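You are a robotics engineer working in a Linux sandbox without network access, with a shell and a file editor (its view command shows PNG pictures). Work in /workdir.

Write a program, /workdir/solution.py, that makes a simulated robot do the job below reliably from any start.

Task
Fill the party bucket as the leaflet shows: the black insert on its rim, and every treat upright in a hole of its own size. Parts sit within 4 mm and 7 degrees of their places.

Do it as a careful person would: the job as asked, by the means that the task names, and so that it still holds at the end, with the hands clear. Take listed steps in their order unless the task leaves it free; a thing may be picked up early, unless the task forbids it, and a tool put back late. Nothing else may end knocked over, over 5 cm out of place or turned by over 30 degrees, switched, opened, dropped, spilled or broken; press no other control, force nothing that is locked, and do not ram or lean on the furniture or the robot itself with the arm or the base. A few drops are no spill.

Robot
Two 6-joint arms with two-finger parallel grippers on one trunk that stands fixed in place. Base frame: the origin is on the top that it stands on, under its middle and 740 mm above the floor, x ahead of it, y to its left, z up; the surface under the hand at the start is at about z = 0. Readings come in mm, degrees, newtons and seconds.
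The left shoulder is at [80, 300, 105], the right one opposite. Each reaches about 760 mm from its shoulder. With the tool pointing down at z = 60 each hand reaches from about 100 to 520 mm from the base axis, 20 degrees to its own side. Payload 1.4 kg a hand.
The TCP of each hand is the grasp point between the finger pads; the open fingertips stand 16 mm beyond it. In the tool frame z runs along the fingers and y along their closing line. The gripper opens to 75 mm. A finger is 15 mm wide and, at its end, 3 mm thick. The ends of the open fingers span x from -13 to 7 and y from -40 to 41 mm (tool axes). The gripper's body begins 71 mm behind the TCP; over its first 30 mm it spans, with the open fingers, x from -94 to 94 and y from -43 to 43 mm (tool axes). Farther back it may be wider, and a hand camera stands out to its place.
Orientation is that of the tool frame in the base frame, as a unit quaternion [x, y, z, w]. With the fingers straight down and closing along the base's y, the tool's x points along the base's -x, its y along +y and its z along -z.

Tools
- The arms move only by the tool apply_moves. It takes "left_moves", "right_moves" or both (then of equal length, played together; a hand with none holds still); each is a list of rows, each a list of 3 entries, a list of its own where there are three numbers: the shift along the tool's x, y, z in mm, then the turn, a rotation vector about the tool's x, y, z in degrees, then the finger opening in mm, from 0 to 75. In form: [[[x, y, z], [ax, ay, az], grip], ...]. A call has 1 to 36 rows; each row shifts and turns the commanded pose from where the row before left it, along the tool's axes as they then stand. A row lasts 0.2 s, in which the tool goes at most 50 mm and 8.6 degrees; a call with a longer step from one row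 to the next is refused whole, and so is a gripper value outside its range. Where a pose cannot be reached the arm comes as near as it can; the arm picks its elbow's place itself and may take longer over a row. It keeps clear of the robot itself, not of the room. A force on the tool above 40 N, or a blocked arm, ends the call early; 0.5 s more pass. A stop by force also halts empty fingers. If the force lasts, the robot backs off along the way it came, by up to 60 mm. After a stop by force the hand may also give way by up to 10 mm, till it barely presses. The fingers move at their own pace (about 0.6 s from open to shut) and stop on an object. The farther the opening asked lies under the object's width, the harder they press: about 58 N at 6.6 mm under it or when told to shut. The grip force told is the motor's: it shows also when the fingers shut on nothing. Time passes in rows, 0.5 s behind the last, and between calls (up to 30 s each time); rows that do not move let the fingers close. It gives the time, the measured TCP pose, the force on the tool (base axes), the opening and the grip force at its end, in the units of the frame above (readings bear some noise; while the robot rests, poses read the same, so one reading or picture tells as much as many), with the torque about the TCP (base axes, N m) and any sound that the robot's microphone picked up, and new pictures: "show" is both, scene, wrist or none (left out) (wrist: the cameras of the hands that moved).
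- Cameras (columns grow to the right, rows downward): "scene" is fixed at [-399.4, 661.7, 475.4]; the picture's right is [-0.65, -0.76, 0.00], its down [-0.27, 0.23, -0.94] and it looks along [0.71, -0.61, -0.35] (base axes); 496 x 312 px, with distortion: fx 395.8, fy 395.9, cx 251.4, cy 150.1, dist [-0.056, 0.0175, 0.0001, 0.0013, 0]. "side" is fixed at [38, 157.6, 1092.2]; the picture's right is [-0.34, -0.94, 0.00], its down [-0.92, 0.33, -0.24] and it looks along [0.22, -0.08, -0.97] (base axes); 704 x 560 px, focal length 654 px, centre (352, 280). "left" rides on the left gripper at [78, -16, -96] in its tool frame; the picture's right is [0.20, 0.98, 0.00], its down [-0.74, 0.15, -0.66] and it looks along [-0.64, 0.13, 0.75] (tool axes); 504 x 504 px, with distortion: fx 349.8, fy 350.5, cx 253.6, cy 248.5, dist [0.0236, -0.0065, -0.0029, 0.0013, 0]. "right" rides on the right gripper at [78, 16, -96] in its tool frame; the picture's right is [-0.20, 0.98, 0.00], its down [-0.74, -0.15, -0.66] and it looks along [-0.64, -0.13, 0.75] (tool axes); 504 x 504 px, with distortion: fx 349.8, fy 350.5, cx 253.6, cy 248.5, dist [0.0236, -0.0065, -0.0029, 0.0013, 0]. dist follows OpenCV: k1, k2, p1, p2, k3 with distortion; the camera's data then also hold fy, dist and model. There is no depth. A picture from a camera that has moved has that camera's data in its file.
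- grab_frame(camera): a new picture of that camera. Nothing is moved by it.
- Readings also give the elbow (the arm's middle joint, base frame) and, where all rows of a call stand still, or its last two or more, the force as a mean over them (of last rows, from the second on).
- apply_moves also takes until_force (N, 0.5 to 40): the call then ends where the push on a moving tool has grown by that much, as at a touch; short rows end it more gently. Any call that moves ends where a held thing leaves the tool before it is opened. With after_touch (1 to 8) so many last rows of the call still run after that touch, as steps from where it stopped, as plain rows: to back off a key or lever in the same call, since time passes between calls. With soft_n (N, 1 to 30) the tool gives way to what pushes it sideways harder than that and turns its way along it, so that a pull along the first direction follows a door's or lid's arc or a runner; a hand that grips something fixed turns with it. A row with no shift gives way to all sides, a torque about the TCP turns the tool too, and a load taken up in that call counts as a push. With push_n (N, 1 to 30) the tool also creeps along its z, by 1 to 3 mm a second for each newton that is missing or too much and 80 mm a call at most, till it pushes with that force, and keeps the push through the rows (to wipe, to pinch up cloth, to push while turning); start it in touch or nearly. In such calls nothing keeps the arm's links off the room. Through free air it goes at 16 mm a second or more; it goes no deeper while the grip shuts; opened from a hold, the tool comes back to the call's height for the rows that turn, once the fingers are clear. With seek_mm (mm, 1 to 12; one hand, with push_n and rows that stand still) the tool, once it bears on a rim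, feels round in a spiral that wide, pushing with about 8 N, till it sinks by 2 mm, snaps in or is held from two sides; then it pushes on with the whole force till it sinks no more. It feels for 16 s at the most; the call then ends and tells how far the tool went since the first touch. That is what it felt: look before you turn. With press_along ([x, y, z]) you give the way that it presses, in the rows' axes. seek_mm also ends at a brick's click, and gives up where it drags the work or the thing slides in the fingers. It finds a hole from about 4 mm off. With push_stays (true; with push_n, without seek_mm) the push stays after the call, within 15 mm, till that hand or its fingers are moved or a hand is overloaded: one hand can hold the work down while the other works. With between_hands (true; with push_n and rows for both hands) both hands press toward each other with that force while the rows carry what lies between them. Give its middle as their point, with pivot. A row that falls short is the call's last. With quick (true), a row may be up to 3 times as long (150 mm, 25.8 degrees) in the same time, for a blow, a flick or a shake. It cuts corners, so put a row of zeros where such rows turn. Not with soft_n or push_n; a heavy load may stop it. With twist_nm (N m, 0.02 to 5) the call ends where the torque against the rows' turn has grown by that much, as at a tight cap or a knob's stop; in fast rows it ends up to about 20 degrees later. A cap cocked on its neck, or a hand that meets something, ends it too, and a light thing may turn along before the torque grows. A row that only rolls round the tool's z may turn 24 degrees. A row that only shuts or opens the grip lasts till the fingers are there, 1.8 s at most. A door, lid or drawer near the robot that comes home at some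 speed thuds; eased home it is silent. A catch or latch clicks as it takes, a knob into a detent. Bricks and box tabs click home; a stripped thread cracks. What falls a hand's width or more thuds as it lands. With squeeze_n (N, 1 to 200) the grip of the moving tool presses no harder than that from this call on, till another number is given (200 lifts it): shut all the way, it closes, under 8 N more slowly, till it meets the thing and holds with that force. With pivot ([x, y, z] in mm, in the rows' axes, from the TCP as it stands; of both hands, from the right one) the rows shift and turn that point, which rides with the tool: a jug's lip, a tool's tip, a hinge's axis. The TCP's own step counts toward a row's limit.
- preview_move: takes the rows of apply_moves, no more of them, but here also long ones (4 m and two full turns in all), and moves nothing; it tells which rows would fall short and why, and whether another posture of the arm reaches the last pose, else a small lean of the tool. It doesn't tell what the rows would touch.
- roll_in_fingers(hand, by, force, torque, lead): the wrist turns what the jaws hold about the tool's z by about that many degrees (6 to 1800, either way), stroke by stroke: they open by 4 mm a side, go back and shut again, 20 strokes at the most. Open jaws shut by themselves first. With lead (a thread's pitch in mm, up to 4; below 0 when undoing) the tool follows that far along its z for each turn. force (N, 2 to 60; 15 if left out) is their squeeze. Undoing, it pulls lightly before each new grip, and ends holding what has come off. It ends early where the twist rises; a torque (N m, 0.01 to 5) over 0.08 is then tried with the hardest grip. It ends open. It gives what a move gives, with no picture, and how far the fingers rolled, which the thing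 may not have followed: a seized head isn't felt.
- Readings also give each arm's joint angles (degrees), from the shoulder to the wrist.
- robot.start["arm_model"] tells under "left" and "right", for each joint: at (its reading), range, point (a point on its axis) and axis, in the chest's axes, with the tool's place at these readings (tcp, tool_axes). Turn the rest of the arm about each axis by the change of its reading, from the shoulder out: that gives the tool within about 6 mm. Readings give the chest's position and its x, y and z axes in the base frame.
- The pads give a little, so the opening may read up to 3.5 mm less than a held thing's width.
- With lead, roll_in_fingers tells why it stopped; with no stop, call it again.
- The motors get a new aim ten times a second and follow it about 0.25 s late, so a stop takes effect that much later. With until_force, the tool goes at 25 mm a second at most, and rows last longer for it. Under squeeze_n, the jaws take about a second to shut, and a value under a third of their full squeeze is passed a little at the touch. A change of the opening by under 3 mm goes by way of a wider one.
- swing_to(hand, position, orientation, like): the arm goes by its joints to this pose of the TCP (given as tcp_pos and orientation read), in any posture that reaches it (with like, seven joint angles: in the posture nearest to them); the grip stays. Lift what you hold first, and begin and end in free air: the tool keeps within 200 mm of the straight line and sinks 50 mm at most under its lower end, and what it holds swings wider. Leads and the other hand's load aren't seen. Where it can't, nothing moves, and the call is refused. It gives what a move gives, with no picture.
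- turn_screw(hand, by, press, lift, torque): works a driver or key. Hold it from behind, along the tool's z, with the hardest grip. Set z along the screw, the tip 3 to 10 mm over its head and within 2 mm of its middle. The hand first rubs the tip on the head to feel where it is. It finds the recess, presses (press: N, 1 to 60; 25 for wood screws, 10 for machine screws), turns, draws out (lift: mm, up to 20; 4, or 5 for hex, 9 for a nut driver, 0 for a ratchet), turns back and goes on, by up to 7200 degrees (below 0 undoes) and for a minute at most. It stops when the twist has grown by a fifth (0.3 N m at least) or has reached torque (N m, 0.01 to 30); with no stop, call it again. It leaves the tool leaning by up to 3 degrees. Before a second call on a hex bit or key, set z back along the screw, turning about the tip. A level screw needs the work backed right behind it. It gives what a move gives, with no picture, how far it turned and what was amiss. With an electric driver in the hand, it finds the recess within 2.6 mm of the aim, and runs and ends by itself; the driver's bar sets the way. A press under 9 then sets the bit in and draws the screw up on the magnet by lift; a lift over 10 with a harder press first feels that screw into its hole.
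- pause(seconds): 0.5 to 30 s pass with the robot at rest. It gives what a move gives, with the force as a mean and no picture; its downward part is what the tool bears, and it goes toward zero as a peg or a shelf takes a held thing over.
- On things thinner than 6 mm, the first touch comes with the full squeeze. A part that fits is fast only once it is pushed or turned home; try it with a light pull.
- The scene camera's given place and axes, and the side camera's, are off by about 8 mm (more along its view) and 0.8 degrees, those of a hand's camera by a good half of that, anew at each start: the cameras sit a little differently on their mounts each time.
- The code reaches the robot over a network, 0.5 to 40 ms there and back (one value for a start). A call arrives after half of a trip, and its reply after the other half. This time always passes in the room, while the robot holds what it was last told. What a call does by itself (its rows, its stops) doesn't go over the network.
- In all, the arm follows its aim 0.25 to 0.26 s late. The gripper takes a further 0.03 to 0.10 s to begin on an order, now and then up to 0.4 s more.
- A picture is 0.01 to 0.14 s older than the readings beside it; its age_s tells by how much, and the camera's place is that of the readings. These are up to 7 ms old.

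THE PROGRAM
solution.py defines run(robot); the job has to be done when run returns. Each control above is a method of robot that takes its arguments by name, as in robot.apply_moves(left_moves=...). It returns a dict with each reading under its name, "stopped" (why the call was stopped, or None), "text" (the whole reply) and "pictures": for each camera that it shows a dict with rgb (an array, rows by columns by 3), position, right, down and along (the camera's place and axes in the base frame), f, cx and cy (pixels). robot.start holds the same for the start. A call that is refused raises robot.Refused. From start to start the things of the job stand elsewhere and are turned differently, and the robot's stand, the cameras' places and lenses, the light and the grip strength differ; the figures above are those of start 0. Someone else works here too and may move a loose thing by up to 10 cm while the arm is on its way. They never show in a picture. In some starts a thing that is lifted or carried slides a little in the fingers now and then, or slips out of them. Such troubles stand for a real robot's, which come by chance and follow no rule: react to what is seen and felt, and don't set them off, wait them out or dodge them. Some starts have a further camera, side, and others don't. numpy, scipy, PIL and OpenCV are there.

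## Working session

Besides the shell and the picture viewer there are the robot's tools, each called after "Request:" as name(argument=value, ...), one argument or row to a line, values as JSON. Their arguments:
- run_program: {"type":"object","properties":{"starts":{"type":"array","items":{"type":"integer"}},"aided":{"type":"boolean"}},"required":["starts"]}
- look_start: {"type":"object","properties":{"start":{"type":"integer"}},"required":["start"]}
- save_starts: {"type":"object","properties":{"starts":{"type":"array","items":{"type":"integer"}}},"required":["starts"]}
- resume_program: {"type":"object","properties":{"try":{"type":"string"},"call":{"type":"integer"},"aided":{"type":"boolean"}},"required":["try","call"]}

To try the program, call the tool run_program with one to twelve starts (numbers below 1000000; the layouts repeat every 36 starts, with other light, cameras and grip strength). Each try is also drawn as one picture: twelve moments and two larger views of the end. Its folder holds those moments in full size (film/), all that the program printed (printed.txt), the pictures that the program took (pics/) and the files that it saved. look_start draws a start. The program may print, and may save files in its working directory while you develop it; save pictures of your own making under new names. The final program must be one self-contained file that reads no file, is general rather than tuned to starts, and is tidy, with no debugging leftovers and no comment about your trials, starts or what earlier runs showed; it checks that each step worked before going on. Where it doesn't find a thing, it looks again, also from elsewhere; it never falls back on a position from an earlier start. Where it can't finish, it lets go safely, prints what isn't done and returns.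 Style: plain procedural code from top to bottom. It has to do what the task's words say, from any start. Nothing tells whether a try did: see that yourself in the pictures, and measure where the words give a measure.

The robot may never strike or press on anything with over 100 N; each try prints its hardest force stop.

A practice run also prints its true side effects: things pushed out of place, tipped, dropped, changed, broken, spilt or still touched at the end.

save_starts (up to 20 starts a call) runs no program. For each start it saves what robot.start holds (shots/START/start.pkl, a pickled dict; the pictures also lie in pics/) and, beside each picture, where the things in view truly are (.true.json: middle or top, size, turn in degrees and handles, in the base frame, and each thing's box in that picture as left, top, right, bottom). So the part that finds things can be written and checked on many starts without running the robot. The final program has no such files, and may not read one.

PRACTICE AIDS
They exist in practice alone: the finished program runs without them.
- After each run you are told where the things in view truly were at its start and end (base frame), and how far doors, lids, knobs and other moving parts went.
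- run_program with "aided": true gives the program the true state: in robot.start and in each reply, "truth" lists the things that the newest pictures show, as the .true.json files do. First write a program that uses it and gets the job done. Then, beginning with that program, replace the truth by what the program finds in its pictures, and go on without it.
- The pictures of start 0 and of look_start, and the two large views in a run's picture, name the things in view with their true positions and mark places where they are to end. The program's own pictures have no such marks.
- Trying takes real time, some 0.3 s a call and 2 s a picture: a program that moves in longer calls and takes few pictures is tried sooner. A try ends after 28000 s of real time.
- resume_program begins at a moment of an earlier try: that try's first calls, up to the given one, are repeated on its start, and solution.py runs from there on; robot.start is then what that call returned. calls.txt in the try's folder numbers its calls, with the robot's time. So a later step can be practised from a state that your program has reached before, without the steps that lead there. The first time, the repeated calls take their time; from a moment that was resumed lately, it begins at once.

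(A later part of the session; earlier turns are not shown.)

Request:
run_program(
  starts=[228,231,233,234,237,249,220,223,226,240,243,246],
)

```text
start 228: the program ran to its end; ended at 753 s after 481 calls; force stops 0; side effects: none; picture: runs/028_start228/film.png
truly, at the start (base frame, mm): party bucket middle [288.0, -74.0, 72.0], turned 176.0 degrees; treat insert middle [198.0, 139.0, 25.0], turned -86.0 degrees; sweet tube middle [298.0, -221.0, 45.0], turned 56.0 degrees; sweet tube middle [296.0, -279.0, 45.0], turned 93.0 degrees; sweet tube middle [295.0, -337.0, 45.0], turned 130.0 degrees; sweet tube middle [293.0, -395.0, 45.0], turned 167.0 degrees; bubble tube middle [234.0, -219.0, 43.0], turned -92.0 degrees; bubble tube middle [232.0, -277.0, 43.0], turned -55.0 degrees; bubble tube middle [231.0, -335.0, 43.0], turned -18.0 degrees; bubble tube middle [229.0, -393.0, 43.0], turned 19.0 degrees; pumpkin lollipop middle [362.0, -224.0, 54.0], turned -156.0 degrees; pumpkin lollipop middle [361.0, -282.0, 54.0], turned -119.0 degrees; pumpkin lollipop middle [360.0, -339.0, 54.0], turned -82.0 degrees; pumpkin lollipop middle [359.0, -396.0, 54.0], turned -45.0 degrees; long leg middle [369.0, 406.0, 37.0], turned -90.0 degrees; treat block middle [296.0, -308.0, 13.0], turned -92.0 degrees
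truly, at the end (base frame, mm): party bucket middle [287.0, -76.0, 72.0], turned 173.0 degrees; treat insert middle [286.0, -77.0, 144.0], turned -112.0 degrees; sweet tube middle [342.0, -99.0, 163.0], turned 66.0 degrees; sweet tube middle [309.0, -21.0, 163.0], turned 155.0 degrees; sweet tube middle [231.0, -54.0, 163.0], turned 177.0 degrees; sweet tube middle [264.0, -132.0, 163.0], turned -32.0 degrees; bubble tube middle [262.0, -19.0, 161.0], turned -112.0 degrees; bubble tube middle [343.0, -52.0, 161.0], turned 8.0 degrees; bubble tube middle [229.0, -101.0, 161.0], turned 60.0 degrees; bubble tube middle [311.0, -134.0, 161.0], turned -166.0 degrees; pumpkin lollipop middle [260.0, -86.0, 173.0], turned -125.0 degrees; pumpkin lollipop middle [275.0, -50.0, 173.0], turned -79.0 degrees; pumpkin lollipop middle [313.0, -66.0, 173.0], turned -4.0 degrees; pumpkin lollipop middle [300.0, -103.0, 173.0], turned 42.0 degrees; long leg middle [323.0, 406.0, 37.0], turned -90.0 degrees; short leg middle [277.0, 414.0, 35.0], turned -90.0 degrees
The insert is on the rim and every treat stands in its hole.

start 231: the program ran to its end; ended at 775 s after 496 calls; force stops 0; side effects: none; picture: runs/028_start231/film.png
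truly, at the start (base frame, mm): party bucket middle [307.0, -105.0, 72.0], turned 169.0 degrees; treat insert middle [177.0, 132.0, 25.0], turned -81.0 degrees; sweet tube middle [328.0, -257.0, 45.0], turned 58.0 degrees; sweet tube middle [328.0, -315.0, 45.0], turned 95.0 degrees; sweet tube middle [328.0, -373.0, 45.0], turned 132.0 degrees; sweet tube middle [327.0, -431.0, 45.0], turned 169.0 degrees; bubble tube middle [264.0, -257.0, 43.0], turned -90.0 degrees; bubble tube middle [264.0, -315.0, 43.0], turned -53.0 degrees; bubble tube middle [264.0, -373.0, 43.0], turned -16.0 degrees; bubble tube middle [263.0, -431.0, 43.0], turned 21.0 degrees; pumpkin lollipop middle [390.0, -259.0, 54.0], turned -154.0 degrees; pumpkin lollipop middle [393.0, -317.0, 54.0], turned -117.0 degrees; pumpkin lollipop middle [393.0, -374.0, 54.0], turned -80.0 degrees; pumpkin lollipop middle [393.0, -431.0, 54.0], turned -43.0 degrees; long leg middle [369.0, 406.0, 37.0], turned -90.0 degrees; long leg middle [323.0, 406.0, 37.0], turned -90.0 degrees
truly, at the end (base frame, mm): party bucket middle [306.0, -107.0, 72.0], turned 168.0 degrees; treat insert middle [305.0, -108.0, 144.0], turned -117.0 degrees; sweet tube middle [279.0, -162.0, 163.0], turned 76.0 degrees; sweet tube middle [332.0, -55.0, 163.0], turned 152.0 degrees; sweet tube middle [252.0, -82.0, 163.0], turned -172.0 degrees; sweet tube middle [359.0, -135.0, 163.0], turned -142.0 degrees; bubble tube middle [286.0, -49.0, 161.0], turned -117.0 degrees; bubble tube middle [364.0, -89.0, 161.0], turned 3.0 degrees; bubble tube middle [325.0, -167.0, 161.0], turned 40.0 degrees; bubble tube middle [246.0, -128.0, 161.0], turned 77.0 degrees; pumpkin lollipop middle [278.0, -115.0, 173.0], turned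 -120.0 degrees; pumpkin lollipop middle [317.0, -136.0, 173.0], turned -112.0 degrees; pumpkin lollipop middle [332.0, -97.0, 173.0], turned -9.0 degrees; pumpkin lollipop middle [297.0, -79.0, 173.0], turned 19.0 degrees; long leg middle [323.0, 406.0, 37.0], turned -90.0 degrees; short leg middle [277.0, 414.0, 35.0], turned -90.0 degrees
The insert is on the rim and every treat stands in its hole.

start 233: the program ran to its end; ended at 720 s after 485 calls; force stops 0; side effects: none; picture: runs/028_start233/film.png
truly, at the start (base frame, mm): party bucket middle [276.0, -185.0, 72.0], turned 172.0 degrees; treat insert middle [211.0, 60.0, 25.0], turned -45.0 degrees; sweet tube middle [294.0, -335.0, 45.0], turned 53.0 degrees; sweet tube middle [289.0, -393.0, 45.0], turned 90.0 degrees; sweet tube middle [284.0, -451.0, 45.0], turned 127.0 degrees; sweet tube middle [280.0, -509.0, 45.0], turned 164.0 degrees; bubble tube middle [230.0, -330.0, 43.0], turned -95.0 degrees; bubble tube middle [225.0, -388.0, 43.0], turned -58.0 degrees; bubble tube middle [221.0, -446.0, 43.0], turned -21.0 degrees; bubble tube middle [216.0, -503.0, 43.0], turned 16.0 degrees; pumpkin lollipop middle [357.0, -342.0, 54.0], turned -159.0 degrees; pumpkin lollipop middle [354.0, -400.0, 54.0], turned -122.0 degrees; pumpkin lollipop middle [350.0, -457.0, 54.0], turned -85.0 degrees; pumpkin lollipop middle [345.0, -514.0, 54.0], turned -48.0 degrees; long leg middle [369.0, 306.0, 37.0], turned -90.0 degrees; long leg middle [323.0, 306.0, 37.0], turned -90.0 degrees
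truly, at the end (base frame, mm): party bucket middle [273.0, -182.0, 72.0], turned 170.0 degrees; treat insert middle [272.0, -181.0, 144.0], turned -76.0 degrees; sweet tube middle [214.0, -196.0, 163.0], turned 89.0 degrees; sweet tube middle [257.0, -123.0, 163.0], turned 155.0 degrees; sweet tube middle [287.0, -239.0, 163.0], turned -154.0 degrees; sweet tube middle [330.0, -166.0, 163.0], turned -139.0 degrees; bubble tube middle [325.0, -212.0, 161.0], turned -151.0 degrees; bubble tube middle [304.0, -128.0, 161.0], turned -9.0 degrees; bubble tube middle [219.0, -150.0, 161.0], turned -24.0 degrees; bubble tube middle [241.0, -235.0, 161.0], turned 111.0 degrees; pumpkin lollipop middle [289.0, -156.0, 173.0], turned -117.0 degrees; pumpkin lollipop middle [259.0, -205.0, 173.0], turned -88.0 degrees; pumpkin lollipop middle [246.0, -165.0, 173.0], turned -13.0 degrees; pumpkin lollipop middle [296.0, -198.0, 173.0], turned 8.0 degrees; long leg middle [323.0, 306.0, 37.0], turned -90.0 degrees; short leg middle [277.0, 314.0, 35.0], turned -90.0 degrees
The insert is on the rim and every treat stands in its hole.

start 234: the program ran to its end; ended at 754 s after 479 calls; force stops 0; side effects: none; picture: runs/028_start234/film.png
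truly, at the start (base frame, mm): party bucket middle [293.0, -175.0, 72.0], turned 153.0 degrees; treat insert middle [192.0, 54.0, 25.0], turned -79.0 degrees; sweet tube middle [406.0, -331.0, 45.0], turned 42.0 degrees; sweet tube middle [390.0, -387.0, 45.0], turned 79.0 degrees; sweet tube middle [375.0, -443.0, 45.0], turned 116.0 degrees; sweet tube middle [359.0, -499.0, 45.0], turned 153.0 degrees; bubble tube middle [344.0, -314.0, 43.0], turned -106.0 degrees; bubble tube middle [329.0, -370.0, 43.0], turned -69.0 degrees; bubble tube middle [313.0, -426.0, 43.0], turned -32.0 degrees; bubble tube middle [298.0, -482.0, 43.0], turned 5.0 degrees; pumpkin lollipop middle [467.0, -350.0, 54.0], turned -170.0 degrees; pumpkin lollipop middle [453.0, -406.0, 54.0], turned -133.0 degrees; pumpkin lollipop middle [438.0, -461.0, 54.0], turned -96.0 degrees; pumpkin lollipop middle [423.0, -516.0, 54.0], turned -59.0 degrees; long leg middle [369.0, 306.0, 37.0], turned -90.0 degrees; long leg middle [323.0, 306.0, 37.0], turned -90.0 degrees
truly, at the end (base frame, mm): party bucket middle [340.0, -201.0, 72.0], turned 152.0 degrees; treat insert middle [340.0, -201.0, 144.0], turned -118.0 degrees; sweet tube middle [393.0, -230.0, 163.0], turned 53.0 degrees; sweet tube middle [312.0, -255.0, 163.0], turned 104.0 degrees; sweet tube middle [287.0, -173.0, 163.0], turned 172.0 degrees; sweet tube middle [369.0, -149.0, 163.0], turned -168.0 degrees; bubble tube middle [322.0, -142.0, 161.0], turned -156.0 degrees; bubble tube middle [400.0, -184.0, 161.0], turned -44.0 degrees; bubble tube middle [358.0, -261.0, 161.0], turned 24.0 degrees; bubble tube middle [281.0, -219.0, 161.0], turned 61.0 degrees; pumpkin lollipop middle [366.0, -192.0, 173.0], turned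 -153.0 degrees; pumpkin lollipop middle [314.0, -208.0, 173.0], turned -108.0 degrees; pumpkin lollipop middle [332.0, -176.0, 173.0], turned -41.0 degrees; pumpkin lollipop middle [348.0, -229.0, 173.0], turned -26.0 degrees; short leg middle [277.0, 314.0, 35.0], turned -90.0 degrees; long leg middle [323.0, 306.0, 37.0], turned -90.0 degrees
Trouble: the bucket has been moved.
The insert is on the rim and every treat stands in its hole.

start 237: the program ran to its end; ended at 892 s after 540 calls; force stops 0; side effects: none; picture: runs/028_start237/film.png
truly, at the start (base frame, mm): party bucket middle [304.0, -186.0, 72.0], turned 179.0 degrees; treat insert middle [208.0, 84.0, 25.0], turned -75.0 degrees; sweet tube middle [381.0, -346.0, 45.0], turned 59.0 degrees; sweet tube middle [382.0, -404.0, 45.0], turned 96.0 degrees; sweet tube middle [382.0, -462.0, 45.0], turned 133.0 degrees; sweet tube middle [383.0, -520.0, 45.0], turned 170.0 degrees; bubble tube middle [317.0, -347.0, 43.0], turned -89.0 degrees; bubble tube middle [318.0, -405.0, 43.0], turned -52.0 degrees; bubble tube middle [318.0, -463.0, 43.0], turned -15.0 degrees; bubble tube middle [319.0, -521.0, 43.0], turned 22.0 degrees; pumpkin lollipop middle [445.0, -347.0, 54.0], turned -153.0 degrees; pumpkin lollipop middle [447.0, -405.0, 54.0], turned -116.0 degrees; pumpkin lollipop middle [448.0, -462.0, 54.0], turned -80.0 degrees; pumpkin lollipop middle [449.0, -519.0, 54.0], turned -43.0 degrees; long leg middle [369.0, 306.0, 37.0], turned -90.0 degrees; long leg middle [323.0, 306.0, 37.0], turned -90.0 degrees
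truly, at the end (base frame, mm): party bucket middle [305.0, -188.0, 72.0], turned 178.0 degrees; treat insert middle [305.0, -189.0, 144.0], turned -117.0 degrees; sweet tube middle [251.0, -163.0, 163.0], turned 99.0 degrees; sweet tube middle [278.0, -243.0, 163.0], turned 121.0 degrees; sweet tube middle [359.0, -216.0, 163.0], turned -180.0 degrees; sweet tube middle [332.0, -136.0, 163.0], turned -98.0 degrees; bubble tube middle [246.0, -209.0, 161.0], turned -55.0 degrees; bubble tube middle [364.0, -170.0, 161.0], turned -12.0 degrees; bubble tube middle [286.0, -131.0, 161.0], turned 40.0 degrees; bubble tube middle [325.0, -248.0, 161.0], turned 88.0 degrees; pumpkin lollipop middle [279.0, -197.0, 173.0], turned -120.0 degrees; pumpkin lollipop middle [295.0, -160.0, 173.0], turned -69.0 degrees; pumpkin lollipop middle [330.0, -180.0, 173.0], turned -40.0 degrees; pumpkin lollipop middle [314.0, -215.0, 173.0], turned -11.0 degrees; short leg middle [277.0, 314.0, 35.0], turned -90.0 degrees; long leg middle [323.0, 306.0, 37.0], turned -90.0 degrees
Trouble: the bubble tube didn't enter its hole.
The insert is on the rim and every treat stands in its hole.

start 249: the program ran to its end; ended at 1170 s after 708 calls; force stops 0; side effects: none; picture: runs/028_start249/film.png
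truly, at the start (base frame, mm): party bucket middle [217.0, -90.0, 72.0], turned -8.0 degrees; treat insert middle [297.0, -351.0, 25.0], turned 68.0 degrees; sweet tube middle [262.0, 52.0, 45.0], turned -123.0 degrees; sweet tube middle [263.0, 110.0, 45.0], turned -86.0 degrees; sweet tube middle [263.0, 168.0, 45.0], turned -49.0 degrees; sweet tube middle [264.0, 226.0, 45.0], turned -12.0 degrees; bubble tube middle [326.0, 51.0, 43.0], turned 89.0 degrees; bubble tube middle [327.0, 109.0, 43.0], turned 126.0 degrees; bubble tube middle [327.0, 167.0, 43.0], turned 163.0 degrees; bubble tube middle [328.0, 225.0, 43.0], turned -160.0 degrees; pumpkin lollipop middle [198.0, 55.0, 54.0], turned 25.0 degrees; pumpkin lollipop middle [198.0, 113.0, 54.0], turned 62.0 degrees; pumpkin lollipop middle [198.0, 170.0, 54.0], turned 99.0 degrees; pumpkin lollipop middle [198.0, 227.0, 54.0], turned 136.0 degrees; ball of twine middle [241.0, 352.0, 36.0], turned 75.0 degrees; treat block middle [263.0, 139.0, 13.0], turned 89.0 degrees
truly, at the end (base frame, mm): party bucket middle [216.0, -92.0, 72.0], turned -9.0 degrees; treat insert middle [217.0, -93.0, 144.0], turned 134.0 degrees; sweet tube middle [174.0, -135.0, 163.0], turned -161.0 degrees; sweet tube middle [260.0, -52.0, 163.0], turned -94.0 degrees; sweet tube middle [258.0, -136.0, 163.0], turned -48.0 degrees; sweet tube middle [175.0, -50.0, 163.0], turned -12.0 degrees; bubble tube middle [219.0, -31.0, 161.0], turned 44.0 degrees; bubble tube middle [278.0, -94.0, 161.0], turned 81.0 degrees; bubble tube middle [155.0, -92.0, 161.0], turned 153.0 degrees; bubble tube middle [216.0, -155.0, 161.0], turned -138.0 degrees; pumpkin lollipop middle [186.0, -92.0, 173.0], turned 54.0 degrees; pumpkin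 lollipop middle [248.0, -93.0, 173.0], turned 40.0 degrees; pumpkin lollipop middle [217.0, -62.0, 173.0], turned 76.0 degrees; pumpkin lollipop middle [217.0, -120.0, 173.0], turned 144.0 degrees; ball of twine middle [241.0, 352.0, 36.0], turned 75.0 degrees; treat block middle [263.0, 139.0, 13.0], turned 89.0 degrees
Trouble: no way to bring each bubble tube into the insert.
Trouble: no way to bring each bubble tube into the insert.
Trouble: no way to bring each bubble tube into the insert.
Trouble: no way to bring each bubble tube into the insert.
Trouble: no way to bring each bubble tube into the insert.
Trouble: no way to bring each bubble tube into the insert.
Trouble: no way to bring each bubble tube into the insert.
Trouble: no way to bring each bubble tube into the insert.
Trouble: no way to bring each bubble tube into the insert.
The insert is on the rim and every treat stands in its hole.

start 220: the program ran to its end; ended at 769 s after 491 calls; force stops 0; side effects: none; picture: runs/028_start220/film.png
truly, at the start (base frame, mm): party bucket middle [295.0, 125.0, 72.0], turned 180.0 degrees; treat insert middle [334.0, 338.0, 25.0], turned -77.0 degrees; sweet tube middle [355.0, -17.0, 45.0], turned 65.0 degrees; sweet tube middle [362.0, -75.0, 45.0], turned 102.0 degrees; sweet tube middle [368.0, -132.0, 45.0], turned 139.0 degrees; sweet tube middle [375.0, -190.0, 45.0], turned 176.0 degrees; bubble tube middle [291.0, -25.0, 43.0], turned -83.0 degrees; bubble tube middle [298.0, -82.0, 43.0], turned -46.0 degrees; bubble tube middle [305.0, -140.0, 43.0], turned -9.0 degrees; bubble tube middle [312.0, -197.0, 43.0], turned 28.0 degrees; pumpkin lollipop middle [418.0, -11.0, 54.0], turned -147.0 degrees; pumpkin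 lollipop middle [426.0, -69.0, 54.0], turned -110.0 degrees; pumpkin lollipop middle [434.0, -125.0, 54.0], turned -73.0 degrees; pumpkin lollipop middle [441.0, -182.0, 54.0], turned -36.0 degrees; ball of twine middle [321.0, -343.0, 36.0], turned -101.0 degrees; leaflet middle [572.0, 276.0, 133.0], turned -90.0 degrees
truly, at the end (base frame, mm): party bucket middle [295.0, 124.0, 72.0], turned -179.0 degrees; treat insert middle [294.0, 123.0, 144.0], turned -116.0 degrees; sweet tube middle [240.0, 149.0, 163.0], turned 31.0 degrees; sweet tube middle [348.0, 97.0, 163.0], turned 121.0 degrees; sweet tube middle [321.0, 177.0, 163.0], turned 128.0 degrees; sweet tube middle [268.0, 69.0, 163.0], turned -142.0 degrees; bubble tube middle [236.0, 103.0, 161.0], turned -108.0 degrees; bubble tube middle [354.0, 143.0, 161.0], turned 11.0 degrees; bubble tube middle [275.0, 181.0, 161.0], turned -13.0 degrees; bubble tube middle [314.0, 65.0, 161.0], turned 85.0 degrees; pumpkin lollipop middle [323.0, 134.0, 173.0], turned -164.0 degrees; pumpkin lollipop middle [285.0, 150.0, 173.0], turned -121.0 degrees; pumpkin lollipop middle [267.0, 113.0, 173.0], turned -32.0 degrees; pumpkin lollipop middle [303.0, 94.0, 173.0], turned 6.0 degrees; ball of twine middle [321.0, -343.0, 36.0], turned -101.0 degrees; treat block middle [365.0, -104.0, 13.0], turned -83.0 degrees
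The insert is on the rim and every treat stands in its hole.

start 223: the program ran to its end; ended at 853 s after 540 calls; force stops 0; side effects: none; picture: runs/028_start223/film.png
truly, at the start (base frame, mm): party bucket middle [263.0, 122.0, 72.0], turned -180.0 degrees; treat insert middle [249.0, 364.0, 25.0], turned -63.0 degrees; sweet tube middle [279.0, -39.0, 45.0], turned 77.0 degrees; sweet tube middle [298.0, -94.0, 45.0], turned 114.0 degrees; sweet tube middle [317.0, -149.0, 45.0], turned 151.0 degrees; sweet tube middle [336.0, -204.0, 45.0], turned -172.0 degrees; bubble tube middle [218.0, -61.0, 43.0], turned -71.0 degrees; bubble tube middle [237.0, -115.0, 43.0], turned -34.0 degrees; bubble tube middle [257.0, -170.0, 43.0], turned 3.0 degrees; bubble tube middle [276.0, -225.0, 43.0], turned 40.0 degrees; pumpkin lollipop middle [339.0, -20.0, 54.0], turned -135.0 degrees; pumpkin lollipop middle [360.0, -74.0, 54.0], turned -98.0 degrees; pumpkin lollipop middle [379.0, -128.0, 54.0], turned -61.0 degrees; pumpkin lollipop middle [398.0, -181.0, 54.0], turned -24.0 degrees; ball of twine middle [317.0, -328.0, 36.0], turned -62.0 degrees; treat block middle [307.0, -122.0, 13.0], turned -71.0 degrees
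truly, at the end (base frame, mm): party bucket middle [265.0, 120.0, 72.0], turned 178.0 degrees; treat insert middle [265.0, 118.0, 144.0], turned -143.0 degrees; sweet tube middle [313.0, 155.0, 163.0], turned 103.0 degrees; sweet tube middle [301.0, 71.0, 163.0], turned 117.0 degrees; sweet tube middle [229.0, 167.0, 163.0], turned 159.0 degrees; sweet tube middle [217.0, 82.0, 163.0], turned -131.0 degrees; bubble tube middle [204.0, 127.0, 161.0], turned -23.0 degrees; bubble tube middle [326.0, 110.0, 161.0], turned 14.0 degrees; bubble tube middle [274.0, 180.0, 161.0], turned -8.0 degrees; bubble tube middle [256.0, 57.0, 161.0], turned 75.0 degrees; pumpkin lollipop middle [260.0, 92.0, 173.0], turned -162.0 degrees; pumpkin lollipop middle [235.0, 121.0, 173.0], turned -103.0 degrees; pumpkin lollipop middle [271.0, 146.0, 173.0], turned -43.0 degrees; pumpkin lollipop middle [295.0, 116.0, 173.0], turned 9.0 degrees; ball of twine middle [317.0, -328.0, 36.0], turned -62.0 degrees; treat block middle [307.0, -121.0, 13.0], turned -71.0 degrees
Trouble: the lollipop didn't enter its hole.
The insert is on the rim and every treat stands in its hole.

start 226: the program ran to its end; ended at 781 s after 506 calls; force stops 0; side effects: none; picture: runs/028_start226/film.png
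truly, at the start (base frame, mm): party bucket middle [241.0, 76.0, 72.0], turned 149.0 degrees; treat insert middle [258.0, 378.0, 25.0], turned -78.0 degrees; sweet tube middle [263.0, -43.0, 45.0], turned 64.0 degrees; sweet tube middle [269.0, -101.0, 45.0], turned 101.0 degrees; sweet tube middle [274.0, -159.0, 45.0], turned 138.0 degrees; sweet tube middle [280.0, -217.0, 45.0], turned 175.0 degrees; bubble tube middle [199.0, -50.0, 43.0], turned -84.0 degrees; bubble tube middle [205.0, -107.0, 43.0], turned -47.0 degrees; bubble tube middle [210.0, -165.0, 43.0], turned -10.0 degrees; bubble tube middle [216.0, -223.0, 43.0], turned 27.0 degrees; pumpkin lollipop middle [327.0, -39.0, 54.0], turned -148.0 degrees; pumpkin lollipop middle [333.0, -97.0, 54.0], turned -111.0 degrees; pumpkin lollipop middle [340.0, -153.0, 54.0], turned -75.0 degrees; pumpkin lollipop middle [345.0, -210.0, 54.0], turned -38.0 degrees; leaflet middle [547.0, 233.0, 133.0], turned -98.0 degrees; ball of twine middle [232.0, -313.0, 36.0], turned -87.0 degrees
truly, at the end (base frame, mm): party bucket middle [242.0, 75.0, 72.0], turned 149.0 degrees; treat insert middle [241.0, 74.0, 144.0], turned -174.0 degrees; sweet tube middle [181.0, 68.0, 163.0], turned 41.0 degrees; sweet tube middle [247.0, 15.0, 163.0], turned 78.0 degrees; sweet tube middle [235.0, 134.0, 163.0], turned 168.0 degrees; sweet tube middle [301.0, 80.0, 163.0], turned -178.0 degrees; bubble tube middle [202.0, 26.0, 161.0], turned -152.0 degrees; bubble tube middle [289.0, 35.0, 161.0], turned -25.0 degrees; bubble tube middle [193.0, 113.0, 161.0], turned 27.0 degrees; bubble tube middle [281.0, 122.0, 161.0], turned 56.0 degrees; pumpkin lollipop middle [221.0, 51.0, 173.0], turned -118.0 degrees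; pumpkin lollipop middle [265.0, 57.0, 173.0], turned -157.0 degrees; pumpkin lollipop middle [258.0, 95.0, 173.0], turned -37.0 degrees; pumpkin lollipop middle [218.0, 92.0, 173.0], turned 14.0 degrees; ball of twine middle [232.0, -313.0, 36.0], turned -87.0 degrees; leaflet middle [547.0, 233.0, 133.0], turned -98.0 degrees
The insert is on the rim and every treat stands in its hole.

start 240: the program ran to its end; ended at 814 s after 493 calls; force stops 0; side effects: none; picture: runs/028_start240/film.png
truly, at the start (base frame, mm): party bucket middle [313.0, 133.0, 72.0], turned 179.0 degrees; treat insert middle [269.0, 354.0, 25.0], turned -78.0 degrees; sweet tube middle [345.0, -18.0, 45.0], turned 64.0 degrees; sweet tube middle [351.0, -76.0, 45.0], turned 101.0 degrees; sweet tube middle [356.0, -134.0, 45.0], turned 138.0 degrees; sweet tube middle [362.0, -192.0, 45.0], turned 175.0 degrees; bubble tube middle [281.0, -25.0, 43.0], turned -84.0 degrees; bubble tube middle [287.0, -83.0, 43.0], turned -47.0 degrees; bubble tube middle [293.0, -140.0, 43.0], turned -10.0 degrees; bubble tube middle [299.0, -198.0, 43.0], turned 27.0 degrees; pumpkin lollipop middle [409.0, -14.0, 54.0], turned -148.0 degrees; pumpkin lollipop middle [415.0, -71.0, 54.0], turned -111.0 degrees; pumpkin lollipop middle [422.0, -128.0, 54.0], turned -74.0 degrees; pumpkin lollipop middle [428.0, -185.0, 54.0], turned -37.0 degrees; ball of twine middle [306.0, -342.0, 36.0], turned -65.0 degrees; leaflet middle [555.0, 384.0, 133.0], turned -86.0 degrees
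truly, at the end (base frame, mm): party bucket middle [310.0, 132.0, 72.0], turned 179.0 degrees; treat insert middle [309.0, 133.0, 144.0], turned -119.0 degrees; sweet tube middle [362.0, 104.0, 163.0], turned 66.0 degrees; sweet tube middle [256.0, 162.0, 163.0], turned 125.0 degrees; sweet tube middle [338.0, 185.0, 163.0], turned 140.0 degrees; sweet tube middle [279.0, 81.0, 163.0], turned -144.0 degrees; bubble tube middle [249.0, 116.0, 161.0], turned -104.0 degrees; bubble tube middle [369.0, 150.0, 161.0], turned 23.0 degrees; bubble tube middle [292.0, 193.0, 161.0], turned -23.0 degrees; bubble tube middle [325.0, 73.0, 161.0], turned 84.0 degrees; pumpkin lollipop middle [318.0, 104.0, 173.0], turned -161.0 degrees; pumpkin lollipop middle [339.0, 142.0, 173.0], turned -117.0 degrees; pumpkin lollipop middle [300.0, 161.0, 173.0], turned -57.0 degrees; pumpkin lollipop middle [282.0, 127.0, 173.0], turned 2.0 degrees; ball of twine middle [306.0, -342.0, 36.0], turned -65.0 degrees; leaflet middle [555.0, 384.0, 133.0], turned -86.0 degrees
Trouble: the insert didn't enter the bucket.
The insert is on the rim and every treat stands in its hole.

start 243: the program ran to its end; ended at 727 s after 458 calls; force stops 0; side effects: none; picture: runs/028_start243/film.png
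truly, at the start (base frame, mm): party bucket middle [251.0, 133.0, 72.0], turned 173.0 degrees; treat insert middle [330.0, 352.0, 25.0], turned -84.0 degrees; sweet tube middle [258.0, -1.0, 45.0], turned 58.0 degrees; sweet tube middle [258.0, -59.0, 45.0], turned 95.0 degrees; sweet tube middle [258.0, -117.0, 45.0], turned 132.0 degrees; sweet tube middle [258.0, -175.0, 45.0], turned 169.0 degrees; bubble tube middle [194.0, -1.0, 43.0], turned -90.0 degrees; bubble tube middle [194.0, -59.0, 43.0], turned -53.0 degrees; bubble tube middle [194.0, -117.0, 43.0], turned -16.0 degrees; bubble tube middle [194.0, -175.0, 43.0], turned 21.0 degrees; pumpkin lollipop middle [322.0, -3.0, 54.0], turned -154.0 degrees; pumpkin lollipop middle [323.0, -61.0, 54.0], turned -117.0 degrees; pumpkin lollipop middle [324.0, -118.0, 54.0], turned -80.0 degrees; pumpkin lollipop middle [324.0, -175.0, 54.0], turned -43.0 degrees; leaflet middle [565.0, 276.0, 133.0], turned -87.0 degrees; ball of twine middle [253.0, -313.0, 36.0], turned -77.0 degrees
truly, at the end (base frame, mm): party bucket middle [250.0, 132.0, 72.0], turned 173.0 degrees; treat insert middle [249.0, 132.0, 144.0], turned -138.0 degrees; sweet tube middle [205.0, 91.0, 163.0], turned 56.0 degrees; sweet tube middle [293.0, 172.0, 163.0], turned 138.0 degrees; sweet tube middle [289.0, 87.0, 163.0], turned 136.0 degrees; sweet tube middle [209.0, 176.0, 163.0], turned 173.0 degrees; bubble tube middle [246.0, 70.0, 161.0], turned -78.0 degrees; bubble tube middle [187.0, 135.0, 161.0], turned -101.0 degrees; bubble tube middle [311.0, 128.0, 161.0], turned 57.0 degrees; bubble tube middle [252.0, 193.0, 161.0], turned 25.0 degrees; pumpkin lollipop middle [247.0, 105.0, 173.0], turned 151.0 degrees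; pumpkin lollipop middle [279.0, 128.0, 173.0], turned -119.0 degrees; pumpkin lollipop middle [252.0, 161.0, 173.0], turned -60.0 degrees; pumpkin lollipop middle [221.0, 132.0, 173.0], turned -8.0 degrees; ball of twine middle [253.0, -313.0, 36.0], turned -77.0 degrees; leaflet middle [565.0, 276.0, 133.0], turned -87.0 degrees
The insert is on the rim and every treat stands in its hole.

start 246: the program ran to its end; ended at 753 s after 491 calls; force stops 0; side effects: none; picture: runs/028_start246/film.png
truly, at the start (base frame, mm): party bucket middle [317.0, 127.0, 72.0], turned 168.0 degrees; treat insert middle [270.0, 366.0, 25.0], turned -67.0 degrees; sweet tube middle [182.0, -33.0, 45.0], turned 60.0 degrees; sweet tube middle [184.0, -91.0, 45.0], turned 97.0 degrees; sweet tube middle [187.0, -149.0, 45.0], turned 134.0 degrees; sweet tube middle [189.0, -207.0, 45.0], turned 171.0 degrees; bubble tube middle [118.0, -35.0, 43.0], turned -88.0 degrees; bubble tube middle [120.0, -93.0, 43.0], turned -51.0 degrees; bubble tube middle [123.0, -151.0, 43.0], turned -14.0 degrees; bubble tube middle [125.0, -209.0, 43.0], turned 23.0 degrees; pumpkin lollipop middle [246.0, -32.0, 54.0], turned -152.0 degrees; pumpkin lollipop middle [249.0, -90.0, 54.0], turned -115.0 degrees; pumpkin lollipop middle [252.0, -146.0, 54.0], turned -78.0 degrees; pumpkin lollipop middle [255.0, -203.0, 54.0], turned -41.0 degrees; ball of twine middle [281.0, -354.0, 36.0], turned -91.0 degrees; leaflet middle [616.0, 248.0, 133.0], turned -88.0 degrees
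truly, at the end (base frame, mm): party bucket middle [317.0, 127.0, 72.0], turned 168.0 degrees; treat insert middle [317.0, 126.0, 144.0], turned -115.0 degrees; sweet tube middle [371.0, 101.0, 163.0], turned 100.0 degrees; sweet tube middle [263.0, 152.0, 163.0], turned 137.0 degrees; sweet tube middle [290.0, 72.0, 163.0], turned 152.0 degrees; sweet tube middle [342.0, 180.0, 163.0], turned -164.0 degrees; bubble tube middle [258.0, 105.0, 161.0], turned 163.0 degrees; bubble tube middle [296.0, 184.0, 161.0], turned -26.0 degrees; bubble tube middle [337.0, 68.0, 161.0], turned -12.0 degrees; bubble tube middle [375.0, 147.0, 161.0], turned 32.0 degrees; pumpkin lollipop middle [309.0, 154.0, 173.0], turned -119.0 degrees; pumpkin lollipop middle [344.0, 134.0, 173.0], turned -83.0 degrees; pumpkin lollipop middle [328.0, 98.0, 173.0], turned -53.0 degrees; pumpkin lollipop middle [288.0, 117.0, 173.0], turned -46.0 degrees; ball of twine middle [281.0, -354.0, 36.0], turned -91.0 degrees; treat block middle [186.0, -120.0, 13.0], turned -88.0 degrees
The insert is on the rim and every treat stands in its hole.
```

View /workdir/runs/028_start249/film.png

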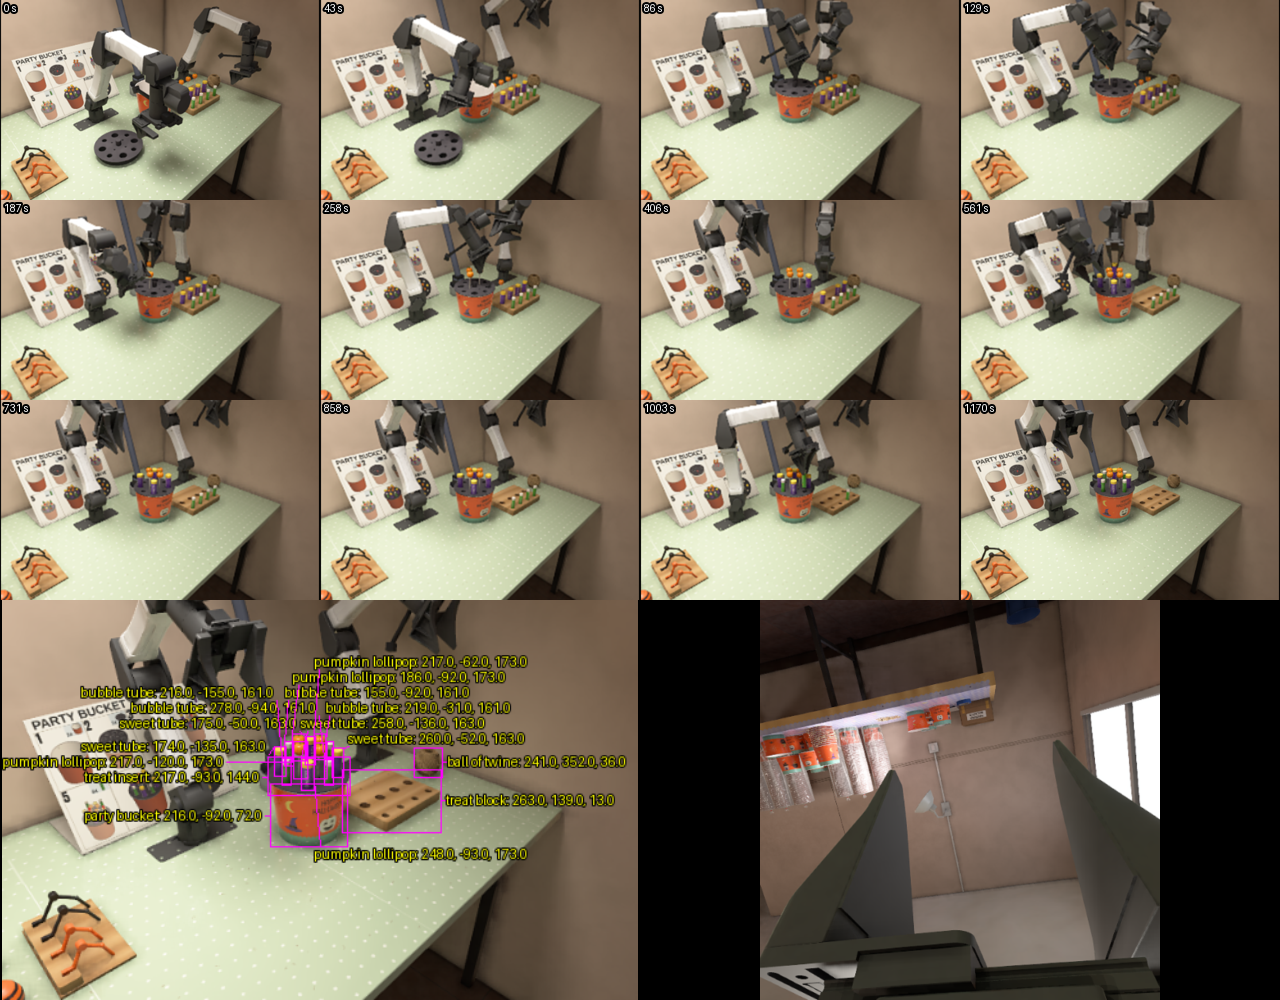

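```bash
cd /workdir && cat src/g_plan.py && ls runs/028_start249 && sed -n 1,5p runs/028_start249/calls.txt && cat dev/kin.py
```

```text
# ---------------------------------------------------------------- choosing hands, holds and holes

LEANS, AZIMUTHS = np.arange(15, 51, 5.0), np.arange(0, 360, 7.5)
WIDE_LEANS = np.array([-75, -68, -62, -56, 25, 40, 50, 56, 62, 68, 75.0])  # for standing up a treat that lies about
CROSS_LEANS = np.r_[-150:-29:15, 30:151:15]  # for laying it down elsewhere
SPARE_OPENING = 7  # the fingers open by this much more than a thing's width
HOVER, DROP = 38, 8  # a thing is approached from this far above its place, and let go this far above it


def holds_for(kind):
    """Poses of the tool in the frame of a standing thing, one for each lean."""
    return frame((0, 0, GRIP_HEIGHT[kind])) @ leaning(LEANS) @ frame(-GRIP_POINT)


def tip_holds(kind, leans, height):
    """The same for a lying treat, which has to be held nearer the fingertips."""
    return frame((0, 0, height)) @ leaning(leans) @ frame(-GRIP_POINT - (0, 0, 15 - GRIP_WIDTH[kind] / 2))


def stances(job, side, kind, place, holds, fixed, movable=()):
    """Tool poses round a place, by hold and azimuth, and their costs: among the fixed solids, then by each movable."""
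    tools = place @ spin(AZIMUTHS) @ holds[:, None]
    lifted = raised(tools, max(HOVER - DROP + 5, CARRY_HEIGHT - place[2, 3]))
    room = np.minimum(arm_room(job, side, tools), arm_room(job, side, lifted))
    fine, points = room > 2, np.vstack(gripper_pieces(side, GRIP_WIDTH[kind] + SPARE_OPENING))
    near = [solid for solid in fixed if clearance(place[None], np.zeros((1, 3)), solid)[0] < 300]
    gaps = np.zeros((1 + len(movable),) + fine.shape)
    gaps[:, fine] = [least_clearance(tools[fine], points, solids) for solids in [near] + [[each] for each in movable]]
    lean = np.degrees(np.arccos(np.clip(-tools[..., 2, 2], -1, 1)))
    joints = arm_joints(side, tools)
    cost = (np.interp(gaps, (-1, 2, 9), (4.4, 1.4, 0)) + np.interp(room, (2, 5, 14), (2, 0.45, 0))
            + np.abs(lean - 25) / 60 + np.maximum(80 - joints[..., 2], 0) / 60 + np.abs(joints[..., 4:]).sum(-1) / 500
            + job.setbacks * job.random.uniform(0, 0.5, fine.shape))
    return tools, np.where(fine & (gaps > -1), cost, np.inf)


def fixed_for(job, side, without):
    return obstacles(job, side, without, REST[other_side(side)]) + [floor_at(0)]


def plan_grip(job, thing):
    """The hand and the tool pose for gripping a thing, such that the hand can also hold it where it belongs."""
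    options, holds, place = [], holds_for(thing.kind), pose_of(job, thing)
    target = raised(pose_of(job, job.bucket), INSERT_SEAT + DROP) if thing is job.insert else place
    for side in BASES:
        fixed = fixed_for(job, side, [thing])
        tools, picks = stances(job, side, thing.kind, place, holds, fixed)
        costs = picks[0] + stances(job, side, thing.kind, target, holds, fixed)[1][0].min(1, keepdims=True)
        options.append((costs.min(), side, tools.reshape(-1, 4, 4)[costs.argmin()]))
    cost, side, tool = min(options, key=lambda option: option[0])
    if cost == np.inf:
        raise Trouble(f"no hand reaches both the {thing.kind} and its place")
    return side, thing, tool


def plan_insert_put(job, side):
    """The azimuth for setting down the insert, with its holes about square to the robot."""
    place = raised(pose_of(job, job.bucket), INSERT_SEAT + DROP)
    costs = stances(job, side, "insert", place, hold_of(job, job.insert)[None], fixed_for(job, side, []))[1][0, 0]
    if costs.min() == np.inf:
        raise Trouble("the hand doesn't reach the bucket")
    return AZIMUTHS[costs.argmin()]


def plan_treats(job, treat):
    """The first step of the cheapest series of transfers that brings the treats of this one's kind into the insert.

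    Gives (side, treat, tool pose) to take a treat, or (holder, hole, azimuth) to put down the one in hand.
    A state is the set of filled places: 0 to 3 in the insert, 4 to 7 in the block.
    """
    kind = treat.kind
    places = [(holder, number) for holder in (job.insert, job.block) for number in range(4)]
    feet = [pose_of(job, holder) @ holes_of(holder, kind)[number] for holder, number in places]
    filled = {places.index((each.parent, each.hole)): each
              for each in job.treats if each.kind == kind and each.hole is not None}
    fixed = {side: fixed_for(job, side, [treat, *filled.values()]) for side in BASES}
    columns = [(foot, SOLIDS[kind][0]) for foot in feet]

    def costs_at(side, place, holds):
        return stances(job, side, kind, place, holds, fixed[side], columns)

    def put_costs(side, k, holds):
        return costs_at(side, raised(feet[k], DROP), holds)[1] + job.tried[side, kind, places[k][0].kind, places[k][1]]

    def among(costs, standing):
        return costs[[0] + [k + 1 for k in standing]].max(0)

    start, order, queue, reached = frozenset(filled), itertools.count(), [], set()
    if treat.hole is not None:
        queue.append((0.0, next(order), start, None))
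    elif treat.parent is None:
        holds = tip_holds(kind, WIDE_LEANS, GRIP_HEIGHT[kind])
        for side, k in itertools.product(BASES, set(range(8)) - start):
            tools, costs = costs_at(side, pose_of(job, treat), holds)
            costs = among(costs, start) + among(put_costs(side, k, holds), start).min(1, keepdims=True)
            step = side, treat, tools.reshape(-1, 4, 4)[costs.argmin()]
            queue.append((costs.min(), next(order), start | {k}, step))
    else:
        for k in set(range(8)) - start:
            costs = among(put_costs(treat.parent, k, hold_of(job, treat)[None]), start)[0]
            queue.append((costs.min() + 3 * (k > 3), next(order), start | {k}, (*places[k], AZIMUTHS[costs.argmin()])))
    heapq.heapify(queue)
    picks = {(side, k): costs_at(side, feet[k], holds_for(kind)) for side in BASES for k in range(8)}
    puts = {(side, k): put_costs(side, k, holds_for(kind)) for side in BASES for k in range(8)}
    while queue and queue[0][0] < np.inf:
        cost, _, state, first = heapq.heappop(queue)
        if max(state) < 4:
            return first
        if state in reached:
            continue
        reached.add(state)
        for side, source, target in itertools.product(BASES, state, set(range(8)) - state):
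            tools, costs = picks[side, source]
            standing = state - {source}
            costs = among(costs, standing) + among(puts[side, target], standing).min(1, keepdims=True)
            step = first or (side, filled[source], tools.reshape(-1, 4, 4)[costs.argmin()])
            heapq.heappush(queue, (cost + 2 + 20 * (source < 4) + costs.min(), next(order), standing | {target}, step))
    return None


def plan_turn(job, treat):
    """For a treat that can't be stood up as it lies: the hand, and its poses to take it and to lay it down better."""
    kind, here, options = treat.kind, pose_of(job, treat), []
    holds = np.vstack([tip_holds(kind, CROSS_LEANS, height) for height in {GRIP_HEIGHT[kind], TREATS[kind].middle}])
    next_holds, axis = tip_holds(kind, np.array([56, 62.0]), GRIP_HEIGHT[kind]), box((0, 0, 0), (0, 0, 90), (1, 1, 6))
    x, y, _ = here[:3] @ (0, 0, TREATS[kind].middle, 1)
    spots = [job.cleared] + [(x + dx, y + dy, 0) for dx, dy in itertools.product((-50, 0), (-50, 0, 50))]
    lying = frame((0, 0, GRIP_WIDTH[kind] / 2 + 1), (0, 90 - TREATS[kind].slope, 0))
    lying = lying @ frame((0, 0, -TREATS[kind].middle))
    places = (frame(spots)[:, None] @ spin(np.arange(0, 360, 30.0)) @ lying).reshape(-1, 4, 4)
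    for side in BASES:
        fixed = fixed_for(job, side, [treat])
        tools, picks = stances(job, side, kind, here, holds, fixed)
        fine = np.isfinite(picks[0]).any(1)
        for place in places[least_clearance(places, axis, fixed[:-1]) > 25] if fine.any() else ():
            afterwards = stances(job, side, kind, place, next_holds, fixed)[1].min()
            if afterwards < np.inf:
                put_tools, puts = stances(job, side, kind, place, holds[fine], fixed)
                costs = picks[0, fine].min(1) + puts[0].min(1)
                k = costs.argmin()
                pick, put = tools[fine][k, picks[0, fine][k].argmin()], put_tools[k, puts[0, k].argmin()]
                options.append((costs[k] + afterwards, side, pick, put))
    cost, *plan = min(options, key=lambda option: option[0], default=(np.inf,))
    if cost == np.inf:
        raise Trouble(f"no hand can take up the lying {kind}")
    return plan


calls.txt
film
film.png
pics
printed.txt
solution.py
1 1.4 s apply_moves
2 3.6 s apply_moves
3 4.4 s apply_moves
4 5.8 s apply_moves
5 8.0 s apply_moves
# kinematic dry run of the planning on the true layouts
from load import *
import time, traceback
from scipy.spatial.transform import Rotation as R
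lay=pickle.load(open('/workdir/dev/lay.pkl','rb')); L0=readlog('012_start0')[0]['r']
class Fake:
    Refused=KeyboardInterrupt
    def __init__(s):
        s.start=L0; s.rows=0; s.calls=0; s.path=[]
        s.T={k:S.frame(L0[k+'_tcp_pos'],np.degrees(R.from_quat(L0[k+'_orientation']).as_rotvec())) for k in S.BASES}; s.gap={k:75. for k in S.BASES}
    def apply_moves(s,**kw):
        s.calls+=1
        for k in S.BASES:
            for sh,tu,g in kw.get(k+'_moves',[]):
                assert S.norm(sh)<=50 and S.norm(tu)<=8.6,(sh,tu)
                s.T[k]=s.T[k]@S.frame(sh,tu); s.rows+=1
                if g==0 and s.gap[k]!=0 and not S.held_by(s.job,k): s.gap[k]=s.width-1
                elif g>0: s.gap[k]=g
        r={'stopped':None,'text':''}
        for k in S.BASES: r[k+'_tcp_pos']=s.T[k][:3,3]; r[k+'_orientation']=R.from_matrix(s.T[k][:3,:3]).as_quat(); r[k+'_finger_gap']=s.gap[k]; r[k+'_wrist_force']=[0,0,0]
        return r
out=[]
S.print=lambda *a: out.append(' '.join(map(str,a))) if 'Trouble' in str(a[0]) or 'Not' in str(a[0]) else None
S.is_missing=lambda *a: False; S.glance=lambda *a: []; S.look=lambda *a,**k: []; S.refit_held=lambda *a: None; S.agrees=lambda *a,**k: True
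_new=S.new_job; _take=S.take; _put=S.put_treat; _way=S.plan_way
def new_job(robot):
    robot.job=_new(robot); return robot.job
def search(job):
    l=job.robot.lay
    for t,p,y in((job.bucket,l['bucket'],0),(job.insert,l['insert'],l['iyaw']),(job.block,l['block'],l['byaw'])):
        S.assume(job,t,None,S.frame((*p,0),(0,0,y)),S.ON_TABLE)
        ac=S.moved(S.pose_of(job,t),S.SHAPES[t.kind][0].points)[:,1]; job.width={"left": max(job.width["left"], ac.max()), "right": max(job.width["right"], -ac.min())}
def take(job,side,thing,tool,*a):
    job.robot.width=S.GRIP_WIDTH[thing.kind]; out.append(f'{side[0]}{thing.kind[0]}{np.degrees(np.arccos(-tool[2,2])):.0f}'); return _take(job,side,thing,tool,*a)
def plan_way(job,side,goal):
    t=time.time(); w=_way(job,side,goal); job.robot.path.append((len(w),time.time()-t)); return w
S.new_job,S.search,S.take,S.plan_way=new_job,search,take,plan_way
S.find_camera=lambda *a: None; S.develop=lambda *a: None; S.fit=lambda job,*a,**k: types.SimpleNamespace(state=job.state,covariance=job.covariance,surprise=0)
if __name__=='__main__':
  for n in (map(int,sys.argv[1:]) if sys.argv[1:] else lay):
    if n not in lay: continue
    f=Fake(); f.lay=lay[n]; out.clear(); t=time.time()
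    try: S.run(f)
    except Exception as e: out.append('CRASH '+traceback.format_exc()[-400:])
    p=np.array(f.path); print(n,sum(t.parent is f.job.insert for t in f.job.treats),f'calls {f.calls} rows {f.rows} stops {p[:,0].max():.0f} slow {p[:,1].max():.1f} cpu {time.time()-t:.0f}',' '.join(out),flush=True)
```

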